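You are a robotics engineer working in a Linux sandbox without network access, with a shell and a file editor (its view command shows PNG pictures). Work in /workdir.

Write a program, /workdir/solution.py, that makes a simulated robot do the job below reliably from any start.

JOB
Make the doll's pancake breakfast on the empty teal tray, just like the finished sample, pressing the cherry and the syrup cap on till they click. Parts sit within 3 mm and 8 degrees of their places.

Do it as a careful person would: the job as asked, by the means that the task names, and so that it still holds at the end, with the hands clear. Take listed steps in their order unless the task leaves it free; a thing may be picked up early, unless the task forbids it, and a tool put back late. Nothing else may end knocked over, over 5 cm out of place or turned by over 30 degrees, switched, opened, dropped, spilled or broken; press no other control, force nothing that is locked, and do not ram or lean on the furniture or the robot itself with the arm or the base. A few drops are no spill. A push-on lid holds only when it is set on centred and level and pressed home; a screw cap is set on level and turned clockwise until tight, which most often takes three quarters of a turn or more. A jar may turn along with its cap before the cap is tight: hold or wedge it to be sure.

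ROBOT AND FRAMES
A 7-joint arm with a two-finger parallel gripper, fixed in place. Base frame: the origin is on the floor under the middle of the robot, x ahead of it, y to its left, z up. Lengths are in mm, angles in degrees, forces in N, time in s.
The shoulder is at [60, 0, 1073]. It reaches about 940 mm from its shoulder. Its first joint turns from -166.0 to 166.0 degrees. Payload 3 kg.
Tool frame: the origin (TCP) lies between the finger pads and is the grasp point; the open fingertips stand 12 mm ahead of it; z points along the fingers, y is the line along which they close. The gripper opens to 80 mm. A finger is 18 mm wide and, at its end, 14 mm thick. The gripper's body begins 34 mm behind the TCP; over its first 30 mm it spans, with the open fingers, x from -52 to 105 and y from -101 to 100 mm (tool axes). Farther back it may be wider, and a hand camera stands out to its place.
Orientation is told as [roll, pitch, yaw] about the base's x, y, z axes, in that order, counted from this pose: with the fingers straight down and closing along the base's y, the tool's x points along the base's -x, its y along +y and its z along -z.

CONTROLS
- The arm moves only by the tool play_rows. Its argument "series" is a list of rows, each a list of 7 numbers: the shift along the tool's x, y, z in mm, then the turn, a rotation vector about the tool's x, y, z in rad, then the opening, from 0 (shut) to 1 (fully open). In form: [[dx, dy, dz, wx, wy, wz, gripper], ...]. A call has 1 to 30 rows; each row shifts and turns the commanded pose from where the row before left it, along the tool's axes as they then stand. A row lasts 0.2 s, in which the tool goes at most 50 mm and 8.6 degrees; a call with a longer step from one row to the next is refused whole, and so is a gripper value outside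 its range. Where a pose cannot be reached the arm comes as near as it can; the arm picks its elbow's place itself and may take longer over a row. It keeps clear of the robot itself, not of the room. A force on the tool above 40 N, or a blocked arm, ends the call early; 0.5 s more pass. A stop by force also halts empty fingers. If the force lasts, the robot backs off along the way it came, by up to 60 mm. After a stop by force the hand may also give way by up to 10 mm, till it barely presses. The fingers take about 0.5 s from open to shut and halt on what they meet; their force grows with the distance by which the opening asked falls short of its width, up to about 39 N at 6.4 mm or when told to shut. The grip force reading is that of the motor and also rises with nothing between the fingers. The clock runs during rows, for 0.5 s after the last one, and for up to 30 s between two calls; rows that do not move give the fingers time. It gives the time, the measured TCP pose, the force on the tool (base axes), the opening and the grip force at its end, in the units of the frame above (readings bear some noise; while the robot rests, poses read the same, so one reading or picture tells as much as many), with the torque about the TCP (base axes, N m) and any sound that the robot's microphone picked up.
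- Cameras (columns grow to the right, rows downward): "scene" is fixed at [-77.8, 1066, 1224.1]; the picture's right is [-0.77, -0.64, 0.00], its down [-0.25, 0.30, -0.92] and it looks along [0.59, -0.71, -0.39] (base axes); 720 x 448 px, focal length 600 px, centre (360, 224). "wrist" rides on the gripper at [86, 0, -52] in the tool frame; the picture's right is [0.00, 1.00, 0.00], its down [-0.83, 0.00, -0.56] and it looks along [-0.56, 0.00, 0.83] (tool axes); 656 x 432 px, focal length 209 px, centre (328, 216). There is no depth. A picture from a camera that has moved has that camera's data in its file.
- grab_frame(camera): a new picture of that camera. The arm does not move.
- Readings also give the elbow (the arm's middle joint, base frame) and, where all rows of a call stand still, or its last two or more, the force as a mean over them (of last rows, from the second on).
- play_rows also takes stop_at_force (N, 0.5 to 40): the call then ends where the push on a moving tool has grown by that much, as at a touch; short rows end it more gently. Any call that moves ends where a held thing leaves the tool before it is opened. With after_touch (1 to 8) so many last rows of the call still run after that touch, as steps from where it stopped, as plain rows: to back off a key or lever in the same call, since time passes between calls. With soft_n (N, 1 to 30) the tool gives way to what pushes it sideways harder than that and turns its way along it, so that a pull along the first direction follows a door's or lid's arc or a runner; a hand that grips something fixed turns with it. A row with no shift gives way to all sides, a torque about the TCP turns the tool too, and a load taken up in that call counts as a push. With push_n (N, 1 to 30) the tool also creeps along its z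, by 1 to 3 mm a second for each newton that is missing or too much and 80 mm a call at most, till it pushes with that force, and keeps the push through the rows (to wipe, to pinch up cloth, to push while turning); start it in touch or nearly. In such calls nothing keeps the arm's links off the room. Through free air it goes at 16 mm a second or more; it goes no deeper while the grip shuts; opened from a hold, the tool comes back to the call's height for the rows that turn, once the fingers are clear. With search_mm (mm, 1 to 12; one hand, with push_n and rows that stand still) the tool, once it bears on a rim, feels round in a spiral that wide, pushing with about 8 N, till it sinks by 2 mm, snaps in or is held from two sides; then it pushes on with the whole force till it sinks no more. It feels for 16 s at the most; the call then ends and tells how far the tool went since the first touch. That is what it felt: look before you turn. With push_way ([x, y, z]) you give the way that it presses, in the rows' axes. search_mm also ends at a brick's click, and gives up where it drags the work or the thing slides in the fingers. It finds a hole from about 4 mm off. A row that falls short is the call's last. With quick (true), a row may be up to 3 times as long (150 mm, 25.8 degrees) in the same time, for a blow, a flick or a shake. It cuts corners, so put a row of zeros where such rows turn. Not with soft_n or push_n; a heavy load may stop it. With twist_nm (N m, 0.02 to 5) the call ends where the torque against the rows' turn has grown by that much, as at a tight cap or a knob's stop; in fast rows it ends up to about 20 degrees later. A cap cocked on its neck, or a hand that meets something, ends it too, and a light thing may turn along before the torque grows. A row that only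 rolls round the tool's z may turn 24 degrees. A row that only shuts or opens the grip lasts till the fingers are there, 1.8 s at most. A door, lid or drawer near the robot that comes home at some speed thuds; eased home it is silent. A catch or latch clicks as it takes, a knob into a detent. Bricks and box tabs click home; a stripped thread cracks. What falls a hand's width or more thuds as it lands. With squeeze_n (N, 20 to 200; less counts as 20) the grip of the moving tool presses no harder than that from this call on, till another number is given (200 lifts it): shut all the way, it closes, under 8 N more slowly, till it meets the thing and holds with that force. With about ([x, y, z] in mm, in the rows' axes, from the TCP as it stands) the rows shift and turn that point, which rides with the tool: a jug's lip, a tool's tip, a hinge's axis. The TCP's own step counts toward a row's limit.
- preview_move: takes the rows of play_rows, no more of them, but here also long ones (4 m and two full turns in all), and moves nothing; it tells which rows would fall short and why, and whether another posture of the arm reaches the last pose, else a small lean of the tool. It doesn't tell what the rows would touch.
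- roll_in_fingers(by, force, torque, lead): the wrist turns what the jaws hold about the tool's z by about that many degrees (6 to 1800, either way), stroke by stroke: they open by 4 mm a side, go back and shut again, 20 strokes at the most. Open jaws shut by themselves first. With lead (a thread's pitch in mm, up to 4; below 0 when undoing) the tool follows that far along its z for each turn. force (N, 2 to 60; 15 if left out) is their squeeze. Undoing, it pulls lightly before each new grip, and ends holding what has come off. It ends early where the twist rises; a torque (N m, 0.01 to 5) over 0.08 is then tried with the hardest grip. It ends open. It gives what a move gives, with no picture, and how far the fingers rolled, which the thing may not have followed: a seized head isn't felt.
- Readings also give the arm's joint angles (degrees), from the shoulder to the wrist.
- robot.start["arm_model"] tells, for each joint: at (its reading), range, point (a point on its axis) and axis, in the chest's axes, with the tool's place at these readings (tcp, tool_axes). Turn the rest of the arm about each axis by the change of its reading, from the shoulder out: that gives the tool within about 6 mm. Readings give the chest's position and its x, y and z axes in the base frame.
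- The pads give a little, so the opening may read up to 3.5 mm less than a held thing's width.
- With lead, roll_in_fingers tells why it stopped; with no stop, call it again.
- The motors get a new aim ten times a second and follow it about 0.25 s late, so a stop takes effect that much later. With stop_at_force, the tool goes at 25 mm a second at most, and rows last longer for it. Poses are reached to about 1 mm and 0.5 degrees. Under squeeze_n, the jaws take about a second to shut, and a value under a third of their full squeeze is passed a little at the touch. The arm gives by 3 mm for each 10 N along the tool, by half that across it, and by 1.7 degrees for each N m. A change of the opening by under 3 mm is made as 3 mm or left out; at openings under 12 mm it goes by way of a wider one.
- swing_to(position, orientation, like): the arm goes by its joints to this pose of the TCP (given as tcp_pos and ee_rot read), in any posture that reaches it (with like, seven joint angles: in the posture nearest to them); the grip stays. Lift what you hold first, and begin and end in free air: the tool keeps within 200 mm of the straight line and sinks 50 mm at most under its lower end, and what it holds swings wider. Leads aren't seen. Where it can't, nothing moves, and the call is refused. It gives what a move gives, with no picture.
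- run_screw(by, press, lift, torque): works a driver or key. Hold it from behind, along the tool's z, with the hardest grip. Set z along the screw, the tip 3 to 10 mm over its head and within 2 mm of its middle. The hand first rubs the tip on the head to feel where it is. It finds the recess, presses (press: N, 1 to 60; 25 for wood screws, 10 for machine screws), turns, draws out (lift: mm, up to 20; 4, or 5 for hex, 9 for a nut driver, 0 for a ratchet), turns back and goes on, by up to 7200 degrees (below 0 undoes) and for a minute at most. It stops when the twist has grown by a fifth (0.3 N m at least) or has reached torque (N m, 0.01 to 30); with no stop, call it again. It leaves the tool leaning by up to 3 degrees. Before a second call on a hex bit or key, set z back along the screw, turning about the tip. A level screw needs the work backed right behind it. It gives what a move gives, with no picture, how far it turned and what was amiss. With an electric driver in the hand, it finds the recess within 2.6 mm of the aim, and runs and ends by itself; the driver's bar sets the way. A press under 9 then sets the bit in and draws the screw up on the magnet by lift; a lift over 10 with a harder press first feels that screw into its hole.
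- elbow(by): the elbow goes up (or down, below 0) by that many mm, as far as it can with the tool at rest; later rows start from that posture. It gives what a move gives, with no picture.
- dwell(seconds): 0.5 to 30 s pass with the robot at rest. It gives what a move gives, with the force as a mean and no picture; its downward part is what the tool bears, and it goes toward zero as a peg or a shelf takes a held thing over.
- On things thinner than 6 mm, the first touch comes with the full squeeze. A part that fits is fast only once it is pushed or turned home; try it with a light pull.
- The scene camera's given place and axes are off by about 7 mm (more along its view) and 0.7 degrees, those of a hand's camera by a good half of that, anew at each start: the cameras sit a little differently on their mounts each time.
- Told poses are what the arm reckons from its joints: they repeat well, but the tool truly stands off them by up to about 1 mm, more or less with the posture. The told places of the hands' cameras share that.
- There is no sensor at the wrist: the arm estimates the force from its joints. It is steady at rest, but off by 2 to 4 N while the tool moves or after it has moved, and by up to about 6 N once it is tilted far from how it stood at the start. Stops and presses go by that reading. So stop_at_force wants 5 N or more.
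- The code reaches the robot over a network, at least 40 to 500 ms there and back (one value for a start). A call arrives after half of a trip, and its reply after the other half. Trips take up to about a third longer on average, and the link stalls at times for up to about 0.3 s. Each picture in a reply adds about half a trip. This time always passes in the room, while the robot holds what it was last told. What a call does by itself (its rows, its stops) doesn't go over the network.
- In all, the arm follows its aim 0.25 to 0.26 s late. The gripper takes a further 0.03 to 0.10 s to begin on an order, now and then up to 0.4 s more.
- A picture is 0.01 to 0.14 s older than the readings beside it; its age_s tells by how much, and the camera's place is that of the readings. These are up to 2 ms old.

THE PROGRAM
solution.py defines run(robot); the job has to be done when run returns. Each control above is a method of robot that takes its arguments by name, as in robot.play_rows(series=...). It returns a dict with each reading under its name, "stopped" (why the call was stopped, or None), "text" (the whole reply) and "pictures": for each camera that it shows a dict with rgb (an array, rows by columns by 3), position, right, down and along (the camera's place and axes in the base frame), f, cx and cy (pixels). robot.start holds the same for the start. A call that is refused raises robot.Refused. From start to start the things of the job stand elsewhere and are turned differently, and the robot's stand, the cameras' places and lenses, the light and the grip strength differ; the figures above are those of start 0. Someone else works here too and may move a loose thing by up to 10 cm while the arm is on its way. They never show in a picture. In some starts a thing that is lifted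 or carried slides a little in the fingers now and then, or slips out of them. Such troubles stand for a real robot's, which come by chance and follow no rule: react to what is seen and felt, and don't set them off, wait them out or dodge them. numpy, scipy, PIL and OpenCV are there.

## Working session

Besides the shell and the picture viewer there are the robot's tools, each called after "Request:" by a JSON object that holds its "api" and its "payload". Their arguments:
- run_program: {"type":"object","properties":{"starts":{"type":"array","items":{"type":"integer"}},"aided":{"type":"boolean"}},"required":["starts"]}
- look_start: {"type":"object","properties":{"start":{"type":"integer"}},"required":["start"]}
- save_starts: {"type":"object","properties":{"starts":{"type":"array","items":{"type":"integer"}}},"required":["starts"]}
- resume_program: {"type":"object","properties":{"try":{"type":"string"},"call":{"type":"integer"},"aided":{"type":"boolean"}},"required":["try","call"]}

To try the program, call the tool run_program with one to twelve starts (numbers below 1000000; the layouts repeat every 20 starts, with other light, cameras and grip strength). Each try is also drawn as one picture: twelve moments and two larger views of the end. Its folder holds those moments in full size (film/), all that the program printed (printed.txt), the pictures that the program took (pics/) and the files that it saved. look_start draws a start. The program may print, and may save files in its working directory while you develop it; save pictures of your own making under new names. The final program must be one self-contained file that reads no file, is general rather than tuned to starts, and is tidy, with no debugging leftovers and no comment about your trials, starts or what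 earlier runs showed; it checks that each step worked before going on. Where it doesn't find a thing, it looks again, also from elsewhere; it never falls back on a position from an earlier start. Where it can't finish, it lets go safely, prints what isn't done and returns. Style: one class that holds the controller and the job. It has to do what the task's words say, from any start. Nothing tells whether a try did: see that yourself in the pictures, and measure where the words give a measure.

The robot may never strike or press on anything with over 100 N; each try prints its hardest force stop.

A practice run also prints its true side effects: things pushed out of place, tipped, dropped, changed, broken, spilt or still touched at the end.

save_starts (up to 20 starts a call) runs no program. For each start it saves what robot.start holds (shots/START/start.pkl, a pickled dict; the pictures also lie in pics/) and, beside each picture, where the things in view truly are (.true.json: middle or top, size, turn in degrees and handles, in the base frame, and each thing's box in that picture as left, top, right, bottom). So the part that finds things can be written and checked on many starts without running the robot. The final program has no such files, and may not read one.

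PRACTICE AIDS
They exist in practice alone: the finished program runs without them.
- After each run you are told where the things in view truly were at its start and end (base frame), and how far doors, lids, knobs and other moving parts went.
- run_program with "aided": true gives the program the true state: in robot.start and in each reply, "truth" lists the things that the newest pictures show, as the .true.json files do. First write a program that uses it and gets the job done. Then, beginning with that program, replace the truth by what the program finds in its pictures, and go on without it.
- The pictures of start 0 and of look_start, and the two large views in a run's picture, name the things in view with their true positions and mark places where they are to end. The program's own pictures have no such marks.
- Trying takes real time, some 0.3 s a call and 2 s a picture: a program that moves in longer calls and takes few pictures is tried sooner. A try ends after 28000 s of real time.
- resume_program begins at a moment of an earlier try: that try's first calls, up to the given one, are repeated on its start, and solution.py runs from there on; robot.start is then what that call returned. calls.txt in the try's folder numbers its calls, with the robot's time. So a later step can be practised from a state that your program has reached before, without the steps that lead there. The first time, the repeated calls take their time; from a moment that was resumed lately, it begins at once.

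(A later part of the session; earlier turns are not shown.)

```bash
cd /workdir/w; ls; wc -l src/*; cat mk.py; cat sub.py; cat src/a_head.py src/b_kinds.py src/c_steps.py
```

```text
a.png
b.png
ba.py
ba10.pkl
ba10b.pkl
base.py
cal7.pkl
dev.py
exp1.py
exp2.py
exp3.py
kin.py
m0.png
m1.png
m2.png
m3.png
mk.py
mont.py
off.py
off2.py
src
src_v1
sub.py
t1.py
t2.py
t3.py
t4.py
t5.py
t6.py
t7.py
t8.py
t9.py
u1.py
u10.py
u2.py
u3.py
u4.py
u5.py
u6.py
u7.py
u8.py
u9.py
ut.py
   71 src/a_head.py
   26 src/b_kinds.py
   35 src/c_steps.py
  268 src/j_job.py
  137 src/m_arm.py
   91 src/p_plan.py
  104 src/v_det.py
   42 src/v_fit.py
  185 src/v_tray.py
    4 src/z_run.py
  963 total
import sys
def source():
    r=lambda p: open(f'/workdir/w/src/{p}.py').read()
    return r('a_head')+r('b_kinds')+r('c_steps')+'\n\nclass Breakfast:\n'+''.join(map(r,('m_arm','v_tray','v_fit','v_det','p_plan','j_job')))
if __name__=='__main__':
    open('/workdir/solution.py','w').write(source()+(open('/workdir/w/dev.py').read() if 'dev' in sys.argv else open('/workdir/w/src/z_run.py').read()))
def sub(p,a,b,n=1):
    p='/workdir/w/'+p; s=open(p).read(); assert a in s,(p,a); open(p,'w').write(s.replace(a,b) if n==0 else s.replace(a,b,n))
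"""Makes the doll's pancake breakfast on the empty teal tray.

Lengths are in mm and angles in degrees. A tray pose is (x, y, table height, yaw); in
the tray's own axes u runs along it, away from the plate, and v to the left of u.
"""
from collections import namedtuple
from types import SimpleNamespace

import cv2
import numpy as np
from scipy.ndimage import gaussian_filter1d
from scipy.optimize import least_squares
from scipy.spatial.transform import Rotation

UP = np.array([0.0, 0.0, 1.0])
CAMERA = np.array([86.0, 0.0, -52.0])  # the wrist camera's place in tool axes


def turn(yaw=0.0, pitch=0.0, roll=0.0):
    return Rotation.from_euler("xyz", [roll, pitch, yaw], degrees=True).as_matrix()


def tool_axes(yaw, pitch=0.0, roll=0.0):
    return turn(yaw, pitch, roll) @ np.diag([-1.0, 1.0, -1.0])


def wrapped(angle):
    return (angle + 180) % 360 - 180


def on_tray(tray, points):
    return np.asarray(points, float) @ turn(tray[3]).T + tray[:3]


def in_tray(tray, points):
    return (np.asarray(points, float) - tray[:3]) @ turn(tray[3])


def circle(u, v, radius, z, count):
    """Points of a level circle and their outward normals."""
    angle = np.linspace(0, 2 * np.pi, count, endpoint=False)
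    normals = np.c_[np.cos(angle), np.sin(angle), np.zeros(count)]
    return np.array([u, v, z]) + radius * normals, normals


def rectangle(u0, u1, v0, v1, z, spacing):
    """Points of a level rectangle and their outward normals."""
    us, vs = np.arange(u0 + spacing, u1 - 2, spacing), np.arange(v0 + spacing, v1 - 2, spacing)
    rows = [(u, v, z, 0, way, 0) for u in us for v, way in ((v0, -1), (v1, 1))]
    rows += [(u, v, z, way, 0, 0) for v in vs for u, way in ((u0, -1), (u1, 1))]
    return np.array(rows, float)[:, :3], np.array(rows, float)[:, 3:]


def softened(errors, scale):
    """Residuals whose squares grow only slowly beyond scale, so outliers weigh little."""
    return np.sign(errors) * np.sqrt(np.log1p((errors / scale) ** 2))


# The tray's marks as they show in red minus green: lines (order 2) and edges (order 1).
Mark = namedtuple("Mark", "points normals order sign blur")
TRAY_SIZE = np.array([220.0, 130.0])
RIM_TOP, TRAY_FLOOR, SPINDLE_TOP = 15.0, 9.0, 79.0
SPINDLE = (-55.0, 0.0)
TRAY_MARKS = (
    Mark(*circle(*SPINDLE, 40.0, 13.1, 72), 2, -1, 1.0),
    Mark(*circle(16.0, 40.0, 13.45, 13.1, 24), 2, -1, 1.5),
    Mark(*circle(83.6, 39.85, 13.15, 13.1, 24), 2, -1, 1.5),
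    Mark(*circle(50.0, 2.0, 13.45, 13.1, 24), 2, -1, 1.5),
    Mark(*rectangle(-2.4, 98.4, -56.3, -29.7, 10.9, 4.0), 1, -1, 0.75),
    Mark(*rectangle(-110.2, 110.2, -65.3, 65.3, RIM_TOP, 7.0), 1, 1, 0.75),
)

# A kind of part. profile: the (height, radius) pairs of the outline that shows in channel,
# a mix of red, green and blue. tint: the ranges of log(green / red) and log(green / blue).
# tip: how far above its foot the fingertips grip it. body: the coloured piece of a part
# whose outline is that of its label.
Kind = namedtuple("Kind", "name radius height profile channel tint tip soft body", defaults=(None,))
YELLOW, WHITE = ((-0.4, 0.2), (0.35, 1.6)), ((-0.3, 0.25), (-0.15, 0.25))
LARGE = Kind("large pancake", 26, 8, ((8, 23.2),), (-1, 1.4, 0), YELLOW, 0, True)
MEDIUM = Kind("medium pancake", 22, 8, ((8, 19.2),), (-1, 1.4, 0), YELLOW, 0, True)
SMALL = Kind("small pancake", 18, 8, ((8, 15.2),), (-1, 1.4, 0), YELLOW, 0, True)
CREAM = Kind("cream", 13.5, 10, ((7, 13.3),), (-0.15, 0.5, 0), WHITE, 0, True)
CHERRY = Kind("cherry", 9, 16, ((0, 4.5), (3, 7.3), (7, 8.4), (11, 7.7), (14, 5.4), (16, 1)),
              (0.5, -1, 0), ((-2.6, -1.15), (-0.7, -0.08)), 2, False)
STRAWBERRY = Kind("strawberry", 9, 20.5,
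                  ((2.4, 6.2), (4.5, 8.3), (7, 8.7), (11, 7.8), (15, 6.2), (18.5, 4), (20.5, 1)),
                  (0.5, -1, 0), ((-2.6, -1.1), (-0.05, 0.55)), 5.5, False)
CUP = Kind("egg cup", 12, 20, ((0.5, 10.8), (20, 12.3)), (0, -1, 1), ((0.05, 0.6), (-0.8, -0.2)), 8, False)
EGG = Kind("egg", 8, 22, ((0, 3), (3.5, 6.8), (6, 7.5), (9, 7.9), (13, 7.6), (17.5, 6.1), (20.3, 4), (22, 0.5)),
           (-0.15, 0.5, 0), WHITE, 7.5, False)
TUMBLER = Kind("tumbler", 12, 33, ((29.3, 12.5), (34, 12.6)), (-0.3, 1, 0), ((-0.9, -0.15), (0.4, 2.4)), 12, False)
GLASS = Kind("syrup bottle", 11, 43, ((24, 11), (28, 10.8), (31, 9.7), (34, 7.5)),
             (0, 1.3, -1.3), ((-1.6, -0.4), (0.3, 1.6)), 9, False)
BOTTLE = GLASS._replace(profile=((9.3, 11.1), (24, 11.1)), channel=(0, 0.2, 0.3), body=GLASS)
CAP = Kind("syrup cap", 7, 13, ((0, 6.6), (11.7, 6.9), (12.7, 5.9)),
           (0, 0.5, -0.5), ((-0.45, 0.15), (0.7, 3.2)), 3, False)
KINDS = (LARGE, MEDIUM, SMALL, CREAM, CHERRY, STRAWBERRY, CUP, EGG, TUMBLER, BOTTLE, CAP)

# A part's seat (u, v, height of its foot), the height at which it first meets that seat,
# and whether it has to click. Parts on the same spot go on in this order.
Step = namedtuple("Step", "kind seat entry click", defaults=(False,))
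STEPS = (
    Step(BOTTLE, (16, 40, TRAY_FLOOR), 13.5),
    Step(TUMBLER, (83.8, 40, TRAY_FLOOR), 13.5),
    *(Step(STRAWBERRY, (u, -43, 11), 19) for u in (12, 48, 84)),
    Step(CUP, (50, 2, TRAY_FLOOR), 13.5),
    Step(EGG, (50, 2, 20), 29),
    *(Step(kind, (*SPINDLE, 13 + 8 * k), SPINDLE_TOP)
      for k, kind in enumerate((LARGE, LARGE, MEDIUM, MEDIUM, SMALL, SMALL, CREAM))),
    Step(CHERRY, (*SPINDLE, 71), SPINDLE_TOP, True),
    Step(CAP, (16, 40, 44), 52, True),
)
LABEL_BEARING = -90.0        # where the print on the sample's bottle faces, in tray axes

TRAVEL = 120.0               # height of the TCP over the table at which the hand clears everything
TWISTS = range(-95, 186, 5)  # the yaws that the wrist allows, counted from the arm's heading
REACH = (215.0, 690.0)       # the distances from the shoulder that the wrist reaches with ease
TOUCH = 6.0                  # N, ends a careful approach
SQUEEZE = 25.0               # N, holds a rigid part
SQUASH = 0.18                # share of its width by which foam is squashed to hold it

# Spots (u, v) from which to look over the table, round after round.
SEARCHES = (
    [(u, -135) for u in (-270, -100, 80, 250, 410)] + [(u, 25) for u in (410, 250, 80, -100, -270)],
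    [(u, -190) for u in (-380, -190, 0, 170, 340, 500)] + [(u, 110) for u in (500, 340, 170, 0, -190, -380)],
)
# Shifts along the tool's x and y that are tried when a part does not go onto its seat.
NUDGES = ((0, 0), (1.4, 0), (-1.4, 0), (0, 1.4), (0, -1.4), (2.8, 0), (-2.8, 0))


class Trouble(Exception):
    """A step that did not work out."""
```

```bash
cd /workdir/w; cat src/m_arm.py src/p_plan.py
```

```text
    """The arm's controller, its eyes and the job."""

    def __init__(self, robot):
        self.robot = robot
        self.shoulder = np.add(robot.start["arm_model"]["point"][1], robot.start["chest position"])
        self.read(robot.start)
        self.aim, self.aim_axes, self.opening = self.tcp, self.tool, 80.0
        self.bearing = self.attitude()
        self.mount = np.zeros(6)            # the wrist camera's shift (mm) and turn (0.01 rad)
        self.gain = np.ones(3, np.float32)  # its white balance
        self.tray, self.samples, self.clutter = None, [], np.zeros((0, 3))
        self.loose, self.placed, self.cleared = [], [], []
        self.held = None
        self.clicked = False

    # ------------------------------------------------------------------ the arm

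    def read(self, reply):
        self.tcp, self.tool = np.array(reply["tcp_pos"], float), tool_axes(*reply["ee_rot"][::-1])
        self.width, self.grip_force = reply["gripper_width"], reply["finger_force"]
        self.joints = reply["joint angles"]

    def heading(self, position):
        return np.degrees(np.arctan2(*(position - self.shoulder)[1::-1]))

    def attitude(self):
        """The yaw and pitch that the tool is aimed at."""
        return Rotation.from_matrix(self.aim_axes @ tool_axes(0)).as_euler("xyz", degrees=True)[:0:-1]

    def twist(self, position, yaw):
        return (yaw - self.heading(position) + 135) % 360 - 135

    def stretch(self, position, axes):
        """The distance from the shoulder to the wrist when the tool has this pose."""
        flange = position - 210 * axes[:, 2] - self.shoulder
        outward = flange - (flange @ axes[:, 2]) * axes[:, 2]
        return np.linalg.norm(flange - 88 * outward / np.linalg.norm(outward))

    def within_reach(self, position, axes, limits=REACH):
        """The nearest place at the same height and heading that the arm reaches with ease."""
        outward = turn(self.heading(position))[:, 0]
        for _ in range(10):
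            stretch = self.stretch(position, axes)
            position = position + outward * (np.clip(stretch, *limits) - stretch)
        return position

    def path(self, position, yaw, pitch, step):
        """Poses along the straight way to a pose, with the wrist kept inside its range."""
        start_yaw, start_pitch = self.attitude()
        start = np.r_[self.aim, self.twist(self.aim, start_yaw), start_pitch]
        change = np.r_[position, self.twist(position, yaw), pitch] - start
        swing = np.abs(change[3:]).sum() + 1.6 * abs(self.heading(position) - self.heading(self.aim))
        count = int(max(np.linalg.norm(change[:3]) / step, swing / 7)) + 1
        stops = start + np.arange(1, count + 1)[:, None] / count * change
        poses = [(stop[:3], tool_axes(stop[3] + self.heading(stop[:3]), stop[4])) for stop in stops]
        limits = sorted([*REACH, self.stretch(self.aim, self.aim_axes), self.stretch(*poses[-1])])[::3]
        return [(self.within_reach(place, axes, limits), axes) for place, axes in poses]

    def play(self, poses, **options):
        """Plays rows through these poses; returns why they were stopped, or None."""
        rows, (place, axes) = [], (self.aim, self.aim_axes)
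        for next_place, next_axes in poses:
            spin = Rotation.from_matrix(axes.T @ next_axes).as_rotvec()
            rows.append([*((next_place - place) @ axes).tolist(), *spin.tolist(), self.opening / 80])
            place, axes = next_place, next_axes
        reply = self.robot.play_rows(series=rows, squeeze_n=SQUEEZE, **options)
        self.read(reply)
        heard = " ".join(line for line in reply["text"].splitlines() if line.startswith("heard"))
        self.clicked |= "snap" in heard or "click" in heard
        stopped = reply["stopped"] or ("fell short" if np.linalg.norm(self.tcp - place) > 5 else None)
        # The joints stick a little, so the reading only nudges the reckoned aim.
        trust = 1.0 if stopped else 0.25
        self.aim = place + trust * (self.tcp - place)
        self.aim_axes = axes @ Rotation.from_rotvec(
            trust * Rotation.from_matrix(axes.T @ self.tool).as_rotvec()).as_matrix()
        return stopped

    def move(self, position, attitude=None, step=33.0, touch=None):
        """Moves in a straight line; with touch (N), returns whether a touch ended the move."""
        self.bearing = self.bearing if attitude is None else attitude
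        options = {} if touch is None else {"stop_at_force": touch}
        for _ in range(12):
            poses = self.path(position, *self.bearing, step)
            stopped = self.play((poses + poses[-1:])[:30], **options)
            if self.held and not self.holding():
                raise Trouble(f"the {self.held.kind.name} slipped out")
            if stopped and "force" in stopped and touch:
                return True
            if stopped and "left the tool" not in stopped:
                raise Trouble(f"the arm was held up ({stopped})")
            if not stopped and len(poses) <= 30:
                return False
        raise Trouble("the arm did not arrive")

    def rise(self, height=TRAVEL, step=30.0):
        if self.aim[2] < self.tray[2] + height - 1:
            self.move(np.r_[self.aim[:2], self.tray[2] + height], step=step)

    def straighten(self):
        """The elbow wanders off sideways as the arm works; this brings it back up."""
        if abs(self.joints[2]) > 25:
            self.read(self.robot.elbow(by=200))
        if abs(self.joints[2]) > 55:
            self.rise(TRAVEL + 70)
            yaw, pitch = self.bearing
            self.read(self.robot.swing_to(
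                position=self.aim.tolist(), orientation=[0, float(pitch), float(wrapped(yaw))],
                like=[float(self.heading(self.aim)), 15, 0, 120, 0, 70, float(-self.twist(self.aim, yaw))]))

    def set_fingers(self, opening):
        self.opening = float(np.clip(opening, 0, 80))
        if self.play([(self.aim, self.aim_axes)] * 3):
            self.play([(self.aim, self.aim_axes)] * 3)

    def holding(self):
        kind = self.held.kind
        return self.grip_force > (0.9 if kind.soft else 8.0) and self.width > kind.radius

    def look(self):
        view = self.make_view(self.robot.grab_frame(camera="wrist")["pictures"]["wrist"], self.width)
        view.rgb *= self.gain
        return view

    def look_from(self, place, attitudes):
        """Takes a picture with the camera at or near a place, in the first attitude that reaches."""
        choices = []
        for attitude in attitudes:
            axes = tool_axes(*attitude)
            wanted = place - axes @ CAMERA
            position = self.within_reach(wanted, axes)
            choices.append((np.linalg.norm(position - wanted) // 20, len(choices), position, attitude))
        self.move(*min(choices)[2:])
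        return self.look()

    def look_down(self, spot, height):
        heading = self.heading(spot)
        return self.look_from(spot + height * UP, [(heading, 20), (heading + 180, 20)])

    # ------------------------------------------------------------------ room for the hand

    @staticmethod
    def hand_boxes(opening):
        """The hand as boxes (x, y and z ranges) in tool axes: pads, fingers, body, camera bar."""
        half = opening / 2
        return np.array([
            [(-9, 9), (half, half + 14.5), (-7, 12)], [(-9, 9), (-half - 14.5, -half), (-7, 12)],
            [(-11, 11), (half, half + 27), (-34, -7)], [(-11, 11), (-half - 27, -half), (-34, -7)],
            [(-26, 26), (-102, 102), (-75, -34)], [(-53, 108), (-22, 22), (-120, -50)]], float)

    @staticmethod
    def solid(kind, foot):
        """Points over the surface of an upright part."""
        profile = (kind.body or kind).profile
        heights, radii = np.transpose(profile if len(profile) > 2 else [(0, kind.radius)])
        rings = [(np.interp(z, heights, radii), z) for z in np.arange(kind.height, 0, -6)]
        rings += [(r, kind.height) for r in np.arange(rings[0][0] - 9, 0, -9)]
        return foot + np.vstack([circle(0, 0, r, z, 8 + int(r))[0] for r, z in rings])

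    def kit(self, tray, steps):
        """Points over a tray's rim and spindle and over the parts that stand on it."""
        rim = [rectangle(-110 + inset, 110 - inset, -65 + inset, 65 - inset, RIM_TOP, 5)[0] for inset in (0, 4)]
        spindle = [circle(*SPINDLE, 1.5, z, 4)[0] for z in np.arange(SPINDLE_TOP, RIM_TOP, -5)]
        return on_tray(tray, np.vstack(rim + spindle + [self.solid(step.kind, step.seat) for step in steps]))

    def obstacles(self, but=None):
        return np.vstack([self.clutter, self.kit(self.tray, self.placed),
                          *(self.kit(sample, STEPS) for sample in self.samples),
                          *(self.solid(part.kind, part.foot) for part in self.loose if part is not but)])

    @staticmethod
    def clearance(points, position, axes, boxes):
        """The least gap between the points and the hand's boxes; below 0 where they overlap."""
        local = ((points - position) @ axes)[:, None]
        beyond = np.maximum(boxes[..., 0] - local, local - boxes[..., 1])
        gaps = np.linalg.norm(np.maximum(beyond, 0), axis=2) + np.minimum(beyond.max(axis=2), 0)
        return gaps.min(initial=50.0)

    @staticmethod
    def near(points, spot, distance=150):
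        return points[np.linalg.norm((points - spot)[:, :2], axis=1) < distance]

    def plan_grasp(self, part, seat, spin):
        """The attitude with most room round a part; with spin, one that lets it be turned so far."""
        points, plans = self.obstacles(part), []
        around_part, around_seat = self.near(points, part.foot), self.near(points, seat)
        boxes = self.hand_boxes(2 * part.kind.radius + 10)
        for pitch in (0, 10, 20, 30, 40):
            lean = np.radians(pitch)
            offset = (part.kind.tip + 12 * np.cos(lean) + 9 * np.sin(lean)) * UP
            for twist in TWISTS:
                attitude = (self.heading(part.foot) + twist, pitch)
                axes = tool_axes(*attitude)
                stretch = self.stretch(part.foot + offset, axes)
                if stretch > REACH[1] + 20 or self.stretch(part.foot + TRAVEL * UP, axes) < REACH[0] - 10:
                    continue
                room = self.clearance(around_part, part.foot + offset, axes, boxes)
                cost = (0.2 * pitch - min(room, 10) - 3 * min(room, 3) + 0.3 * max(0, stretch - REACH[1] + 5)
                        + 0.005 * abs(twist - 45))
                if spin is not None:
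                    axes = tool_axes(attitude[0] + spin, pitch)
                    cost += 6 * (not TWISTS[0] <= self.twist(seat, attitude[0] + spin) <= TWISTS[-1]
                                 or self.clearance(around_seat, seat + offset, axes, boxes) < 4)
                plans.append(SimpleNamespace(cost=cost, room=room, offset=offset, attitude=attitude))
        if not plans:
            raise Trouble(f"the {part.kind.name} is out of reach")
        return min(plans, key=lambda plan: plan.cost)

    def plan_release(self, seat, lifts=(0,), yaw=None):
        """The attitude with most room at a seat, near a yaw if given, and how far above it to let go."""
        points, plans = self.near(self.obstacles(), seat), []
        boxes = self.hand_boxes(2 * self.held.kind.radius + 7)
        inward = self.tray[:3] - seat
        for twist in np.array(TWISTS) + (0 if yaw is None else (self.twist(seat, yaw) + 2.5) % 5 - 2.5):
            attitude = (self.heading(seat) + twist, self.held.pitch)
            axes = tool_axes(*attitude)
            position = seat - axes @ self.held.foot
            for lift in lifts:
                room = self.clearance(points, position + lift * UP, axes, boxes)
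                if room > 2:
                    break
            cost = (0.5 * lift - min(room, 6) - 3 * min(room, 2) - 0.02 * axes[:, 0] @ inward
                    + 0.5 * max(0, self.stretch(position, axes) - REACH[1] + 10)
                    + 0.003 * abs(twist - self.twist(self.aim, self.bearing[0])))
            if yaw is not None:
                miss = abs(wrapped(attitude[0] - yaw))
                cost += min(miss, 5) + 0.02 * miss + 20 * (room < 2)
            plans.append(SimpleNamespace(cost=cost, room=room, lift=lift, attitude=attitude))
        return min(plans, key=lambda plan: plan.cost)
```

```bash
cd /workdir/w; cat src/j_job.py src/z_run.py; cat dev.py
```

```text
    # ------------------------------------------------------------------ the table

    def survey(self, spots):
        """Looks over the table: notes the sample, the loose parts and tall clutter."""
        self.rise()
        self.opening = 80.0
        views = [self.look_down(on_tray(self.tray, (u, v, 0)), 230) for u, v in spots]
        if not self.samples:
            trays = [fit for view in views for fit in self.seek_tray(view, self.tray[2])
                     if np.linalg.norm(fit[1][:2] - self.tray[:2]) > TRAY_SIZE[1]]
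            self.samples = [max(trays, key=lambda fit: fit[2])[1]] if trays else []
        self.note(views)
        self.clutter = self.carve(views)

    def carve(self, views):
        """Points high enough to meet the hand's body that look wooden from every side."""
        points = on_tray(self.tray, np.mgrid[-500:560:6, -300:260:6, 38:90:10].reshape(3, -1).T)
        things = [(part.kind, part.foot) for part in self.loose]
        things += [(step.kind, on_tray(sample, step.seat)) for sample in self.samples for step in STEPS]
        things += [(step.kind, on_tray(self.tray, step.seat)) for step in self.placed]
        seen, wooden = np.zeros(len(points)), np.zeros(len(points))
        for view in views:
            free, pixels = view.free.copy(), self.project(view, points).reshape(-1, 6, 2)
            for kind, foot in things:
                ends = np.vstack([circle(0, 0, kind.radius + 3, z, 12)[0] for z in (0, kind.height + 2)])
                cv2.fillConvexPoly(free, cv2.convexHull(np.int32(self.project(view, foot + ends))), 0)
            red, green, blue = self.sample(view.rgb, pixels, cv2.INTER_LINEAR).reshape(-1, 3).T
            shown = self.sample(free, pixels, cv2.INTER_NEAREST).ravel() > 0
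            seen += shown
            wooden += shown & (green > 1.3 * blue + 2) & (red > 1.1 * green)
        return points[(seen >= 2) & (wooden > 0.8 * seen)]

    def on_a_tray(self, foot):
        return any((np.abs(in_tray(tray, foot)[:2]) < TRAY_SIZE / 2 + 4).all() for tray in [self.tray, *self.samples])

    def note(self, views, centre=None):
        """Brings the list of loose parts up to date with what the views show."""
        for part in self.loose:
            if sum(self.shows(view, part.kind, part.foot) for view in views) >= 2:
                part.foot, score = self.rate(views, part.kind, part.foot)
                part.score = max(score, part.score) if score > 0.3 else 0
        found = [part for part in self.detect(views, self.tray[2], centre) if not self.on_a_tray(part.foot)]
        self.loose = self.distinct(self.loose + found)

    def known(self, kind):
        """The surest loose part of a kind; the table is searched again if none is known."""
        for spots in (None, *SEARCHES):
            if spots:
                self.survey(spots)
            parts = [part for part in self.loose if part.kind is kind]
            if parts:
                return max(parts, key=lambda part: part.score)
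        raise Trouble(f"no {kind.name} was found")

    def forget(self, part):
        self.loose = [other for other in self.loose if other is not part]

    # ------------------------------------------------------------------ taking a part

    def approach(self, step):
        """Brings the open hand over a part and measures it afresh; returns it and where to grip."""
        kind, part = step.kind, self.known(step.kind)
        spin = self.label_error(part.views, part.foot)[0] if kind is BOTTLE else None
        plan = self.plan_grasp(part, on_tray(self.tray, step.seat), spin)
        axes, spot, earlier = tool_axes(*plan.attitude), part.foot, part.views
        self.rise()
        self.straighten()
        self.opening = 2 * kind.radius + 10
        above = np.r_[spot[:2], self.tray[2] + TRAVEL]
        aside = 60 * axes[:, 1] * np.sign(axes[:, 1] @ (self.tcp - spot) + 0.1)
        views = [self.look_from(above + aside + (axes @ CAMERA) * UP, [plan.attitude])]
        self.move(above)
        self.move(spot + 68 * UP)
        views.append(self.look())
        self.note(views, spot)
        parts = [part for part in self.loose if part.kind is kind and np.linalg.norm(part.foot - spot) < 10]
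        if not parts:
            raise Trouble(f"the {kind.name} is not where it was seen")
        part = parts[0]
        part.foot, _ = self.rate(views, kind, part.foot)
        self.trace("near", foot=part.foot, kind=kind, scores=[self.rate([view], kind, part.foot)[1] for view in views])
        if self.rate(views[1:], kind, part.foot)[1] < 0.3:
            self.forget(part)
            raise Trouble(f"the {kind.name} does not show clearly")
        if self.clearance(self.obstacles(part), part.foot + plan.offset, axes,
                          self.hand_boxes(self.opening)) < min(plan.room - 1, 3):
            raise Trouble(f"something stands too near the {kind.name}")
        part.views = views + earlier
        return part, part.foot + plan.offset

    def pick(self, step):
        kind = step.kind
        part, position = self.approach(step)
        self.forget(part)
        self.move(position + (kind.height - kind.tip + 6) * UP)
        if self.lower(position + 5 * UP, 3) > 2:
            raise Trouble(f"the fingers met something beside the {kind.name}")
        if kind.tip < 4:
            self.move(position - (kind.tip + 4) * UP, step=1, touch=5)
            part.foot[2] += self.tcp[2] - (position[2] - kind.tip)
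            if kind.tip:
                self.move(self.aim + kind.tip * UP)
        else:
            self.lower(position)
        self.set_fingers(2 * kind.radius * (1 - SQUASH) if kind.soft else 0)
        self.held = SimpleNamespace(kind=kind, foot=(part.foot - self.tcp) @ self.tool * [1, 0, 1],
                                    pitch=self.bearing[1], yaw=None)
        if not self.holding():
            raise Trouble(f"the fingers missed the {kind.name}")
        if not self.on_a_tray(part.foot):
            self.cleared.append(part.foot)
        view = self.look()
        self.held.seen = self.in_hand(view)
        if kind is BOTTLE:
            self.held.yaw = self.bearing[0] + self.label_error([view] + part.views, part.foot)[0]

    def in_hand(self, view):
        """Where the held part's foot seems to be, in tool axes, and how well it shows."""
        kind = self.held.kind
        axes = self.tool @ tool_axes(0, self.held.pitch).T
        if kind.soft:
            axes = axes * [1, self.width / (2 * kind.radius), 1]
        foot, share = self.fit_part([view], kind._replace(channel=None), self.tcp + self.tool @ self.held.foot,
                                    axes, (3, 3, 3), (4, 3, 2))
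        return (foot - self.tcp) @ self.tool, share

    # ------------------------------------------------------------------ placing it

    def lower(self, goal, step=1.5):
        """Goes down to a goal or till something firm is met; returns the height that is left."""
        for _ in range(5):
            before = self.tcp[2]
            if not self.move(goal, step=step, touch=TOUCH) or self.tcp[2] > before - 1.2 or self.tcp[2] < goal[2] + 3:
                break
        return self.tcp[2] - goal[2]

    def carry(self, foot, attitude):
        """Carries the held part over to a place, no higher than its way demands."""
        kind, points = self.held.kind, self.obstacles()
        goal = foot - tool_axes(*attitude) @ self.held.foot
        around = np.array([[-kind.radius, kind.radius]] * 2 + [[-kind.height, 0]]) + self.held.foot[:, None]
        boxes = np.concatenate([self.hand_boxes(self.width), [around]])
        way = self.path(goal, *attitude, 12)
        tallest = max((part.kind.height for part in self.loose), default=0)
        lowest = max(goal[2], goal[2] - foot[2] + self.tray[2] + tallest + 8, self.aim[2])
        for height in np.arange(lowest, max(lowest, self.tray[2] + TRAVEL) + 20, 8):
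            if all(self.clearance(self.near(points, place), np.r_[place[:2], height], axes, boxes) > 7
                   for place, axes in way):
                break
        self.move(np.r_[self.aim[:2], height], step=15)
        self.move(np.r_[goal[:2], height], attitude, step=30)
        if height > goal[2] + 1:
            self.move(goal, step=15)

    def release(self):
        self.held = None
        self.set_fingers(self.width + 10)
        self.move(self.aim + 20 * UP, step=8)

    def put_down(self):
        """Sets the held part down on the table, on the roomiest spot that a part was taken from."""
        kind, points = self.held.kind, self.obstacles()
        spot = max(self.cleared, key=lambda spot: min(60, np.linalg.norm((points - spot)[:, :2], axis=1).min())
                   - 0.3 * max(0, np.linalg.norm((spot - self.shoulder)[:2]) - 680)
                   - 0.02 * np.linalg.norm(spot - self.tcp))
        attitude = self.plan_release(spot).attitude
        self.carry(spot + 22 * UP, attitude)
        self.lower(spot - tool_axes(*attitude) @ self.held.foot - 2.5 * UP)
        self.release()
        self.loose.append(SimpleNamespace(kind=kind, foot=spot, score=0.5, views=[]))

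    def place(self, step):
        kind, depth = step.kind, step.entry - step.seat[2]
        seat = on_tray(self.tray, step.seat)
        plan = self.plan_release(seat, (0,) if step.click else np.arange(0, depth - 3, 1.0), self.held.yaw)
        axes = tool_axes(*plan.attitude)
        self.carry(seat + (depth + 14) * UP, plan.attitude)
        view = self.look()
        tray, marks = self.fit_tray(view, self.tray)
        seen = self.in_hand(view)
        slide = (seen[0] - self.held.seen[0]) @ [0.57, 0, 0.82]
        self.trace("hover", step=step, plan=plan, tray=tray, marks=marks, seen=seen, slide=slide)
        if marks < 50:
            raise Trouble("the tray does not show where it stood")
        for nudge in NUDGES:
            goal = on_tray(tray, step.seat) + turn(plan.attitude[0])[:, :2] @ nudge - axes @ self.held.foot
            self.clicked = False
            self.move(goal + (depth + 6) * UP, step=3)
            self.lower(goal + (plan.lift or -1.5) * UP)
            left = self.tcp[2] - goal[2]
            self.trace("down", left=left, clicked=self.clicked)
            if left < max(depth - 3, 2.7, plan.lift + 1.5):
                break
            self.move(self.aim + 4 * UP, step=3)
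        else:
            raise Trouble(f"the {kind.name} does not go onto its seat")
        for force in (12, 20, 30):
            if step.click and not self.clicked:
                self.move(np.r_[self.aim[:2], goal[2] - 10], step=1, touch=force)
                self.trace("press", left=self.tcp[2] - goal[2], clicked=self.clicked)
        self.release()
        self.rise(step.seat[2] + 75)

    def check(self, step):
        """Looks whether the part just released sits on its seat."""
        view = self.look()
        tray, marks = self.fit_tray(view, self.tray)
        foot, score = self.rate([view], step.kind._replace(channel=None), on_tray(tray, step.seat))
        off = in_tray(tray, foot) - step.seat
        self.trace("check", off=off, score=score, marks=marks, clicked=self.clicked)
        if score < 0.2 or np.linalg.norm(off) > 3.5:
            raise Trouble(f"the {step.kind.name} does not show on its seat")
        if step.click and not self.clicked:
            raise Trouble(f"the {step.kind.name} did not click")
        if step.kind is BOTTLE:
            views = []
            for side in (0, 180, 90, -90):
                self.move(self.aim, (tray[3] + LABEL_BEARING + 180 + side, 0))
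                views.append(self.look())
                foot, _ = self.rate(views, BOTTLE, foot)
                error, shown = self.label_error(views, foot)
                self.trace("label", error=error, shown=shown)
                if shown > 0.6:
                    break
            if abs(error) > 5:
                self.loose.append(SimpleNamespace(kind=BOTTLE, foot=foot, score=1.0, views=views))
                raise Trouble("the bottle's label faces the wrong way")

    # ------------------------------------------------------------------ the job

    def trace(self, *a, **k):
        pass

    def recover(self):
        """Leaves the hand empty and clear after something went wrong."""
        if self.held and self.holding():
            try:
                self.put_down()
            except Trouble:
                self.lower(np.r_[self.aim[:2], self.tray[2] + 14])
        self.held = None
        self.set_fingers(self.width + 8)
        self.rise()

    def build(self, step):
        for _ in range(4):
            try:
                self.pick(step)
                self.place(step)
                self.check(step)
                self.placed.append(step)
                return
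            except Trouble as trouble:
                print(trouble)
                self.trace("trouble", text=str(trouble))
                self.recover()
                if "was found" in str(trouble):
                    return

    def run(self):
        self.find_tray()
        self.survey(SEARCHES[0])
        for k, step in enumerate(STEPS):
            if all(below in self.placed for below in STEPS[:k] if below.seat[:2] == step.seat[:2]):
                self.build(step)
        self.rise(200)
        print("not done:", [step.kind.name for step in STEPS if step not in self.placed])


def run(robot):
    Breakfast(robot).run()


import pickle, time
NAMES={'large foam pancake':LARGE,'medium foam pancake':MEDIUM,'small foam pancake':SMALL,'foam cream swirl':CREAM,'toy strawberry':STRAWBERRY,'doll egg cup':CUP,'toy egg':EGG,'toy juice tumbler':TUMBLER,'toy syrup bottle':BOTTLE,'toy cherry':CHERRY}
class Spy:
    def __init__(s,r): s.r=r; s.start=r.start; s.Refused=r.Refused; s.truth=r.start.get('truth',[]); s.n=0; s.pics=0; s.calls=open('moves.txt','w'); s.owner=None; s.clock=0
    def __getattr__(s,k):
        def f(**kw):
            o=getattr(s.r,k)(**kw); s.n+=1; s.truth=o.get('truth',s.truth); s.pics+=k=='grab_frame'; s.clock=o.get('clock',s.clock)
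            if k!='grab_frame':
                print(s.n,len(kw.get('series',[])),kw.get('stop_at_force'),o['clock'],o['tcp_pos'],o['ee_rot'],o['ft_force'],o['gripper_width'],o['finger_force'],'q',o['joint angles'][2],k if k!='play_rows' else '',o['stopped'],[l for l in o['text'].split('\n') if l.startswith('out of')] or '',[l for l in o['text'].split('\n') if l.startswith('heard')],s.owner.inhand_truth(o) if s.owner else '',file=s.calls,flush=True)
            return o
        return f
def fmt(x):
    if isinstance(x,np.ndarray): return str(np.round(x,1).tolist()).replace(' ','')
    if isinstance(x,(float,np.floating)): return f'{x:.2f}'
    if isinstance(x,Step): return x.kind.name
    if isinstance(x,Kind): return x.name
    if isinstance(x,(tuple,list)): return '('+','.join(map(fmt,x))+')'
    if isinstance(x,SimpleNamespace): return '{'+' '.join(f'{k}={fmt(v)}' for k,v in vars(x).items())+'}'
    return str(x)
class Dev(Breakfast):
    def __init__(s,robot):
        s.out=open('trace.txt','w'); s.views=[]; super().__init__(Spy(robot)); s.robot.owner=s
    def trace(s,tag,**k):
        if 'tray' in k: k['tray']=k['tray']-s.tray
        print(f'[{s.robot.n} p{s.robot.pics} t{s.robot.clock:.0f}]',tag,' '.join(f'{a}={fmt(b)}' for a,b in k.items()),file=s.out,flush=True)
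    def inhand_truth(s,o):
        if not s.held: return ''
        p=np.array(o['tcp_pos']); R=tool_axes(*o['ee_rot'][::-1])
        T=[t for t in s.robot.truth if NAMES.get(t['name']) is s.held.kind]
        if not T: return ''
        t=min(T,key=lambda t:np.linalg.norm(t['centre']-p))
        return f"| {s.held.kind.name} {fmt((t['centre']-p)@R)} tilt {t['tilt']} yaw {t['yaw']}"
    def label_error(s,views,foot):
        e=super().label_error(views,foot); T=[t for t in s.robot.truth if 'bottle' in t['name']]
        s.trace('labelfit',n=len(views),e=e,true=T and wrapped(s.tray[3]-T[0]['yaw'])); return e
    def look(s):
        v=super().look(); s.views.append(dict(n=s.robot.n,told=v.told,tcp=s.tcp,tool=s.tool,width=s.width,held=s.held and dict(vars(s.held),kind=s.held.kind.name),truth=s.robot.truth)); return v
    def find_tray(s):
        super().find_tray(); s.trace('tray',pose=s.tray,mount=s.mount,gain=s.gain)
    def survey(s,*a,**k):
        t=time.process_time(); super().survey(*a,**k)
        s.trace('survey',cpu=time.process_time()-t,n=len(s.loose),samples=[np.r_[in_tray(s.tray,x[:3])[:2],x[3]-s.tray[3]] for x in s.samples],clutter=len(s.clutter),loose=[(p.kind.name[:8],round(float(p.score),2),in_tray(s.tray,p.foot)[:2].round().astype(int)) for p in s.loose])
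    def plan_grasp(s,part,*a,**k):
        p=super().plan_grasp(part,*a,**k); s.trace('grasp',kind=part.kind,at=part.foot,score=part.score,room=p.room,att=p.attitude); return p
    def pick(s,*a,**k):
        super().pick(*a,**k); s.trace('picked',yaw=s.held.yaw,foot=s.held.foot,seen=s.held.seen,w=s.width,f=s.grip_force)
    def judge(s):
        s.look_down(on_tray(s.tray,(0,-60,0)),260); T=s.robot.truth
        tr=[t for t in T if 'tray' in t['name']]
        if not tr: return
        tray=np.r_[tr[0]['centre'][:2],760,tr[0]['yaw']]; bad=[]; worst=0
        for st in STEPS:
            c=[t for t in T if NAMES.get(t['name']) is st.kind]
            if st.kind is CAP: continue
            if not c: bad.append(st.kind.name+' unseen'); continue
            want=np.add(st.seat,[0,0,st.kind.height/2]); t=min(c,key=lambda t:np.linalg.norm(in_tray(tray,t['centre'])-want)); off=in_tray(tray,t['centre'])-want
            s.trace('judge',kind=st.kind,off=off,tilt=t['tilt'],yaw=wrapped(t['yaw']-tray[3]))
            worst=max(worst,np.linalg.norm(off))
            if np.linalg.norm(off)>2.6 or t['tilt']>5 or (st.kind is BOTTLE and abs(wrapped(t['yaw']-tray[3]))>7): bad.append(f"{st.kind.name} {fmt(off)} tilt {t['tilt']} yaw {wrapped(t['yaw']-tray[3])}")
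        print('JUDGE',bad,f'{worst:.1f} t={s.robot.clock:.0f} pics={s.robot.pics}')
    def run(s):
        try:
            super().run()
            if s.robot.truth: s.judge()
        finally:
            pickle.dump(dict(views=s.views,mount=s.mount,gain=s.gain,tray=s.tray,samples=s.samples,clutter=s.clutter,truth0=s.robot.start.get('truth')),open('log.pkl','wb'))
def run(robot):
    Dev(robot).run()
```

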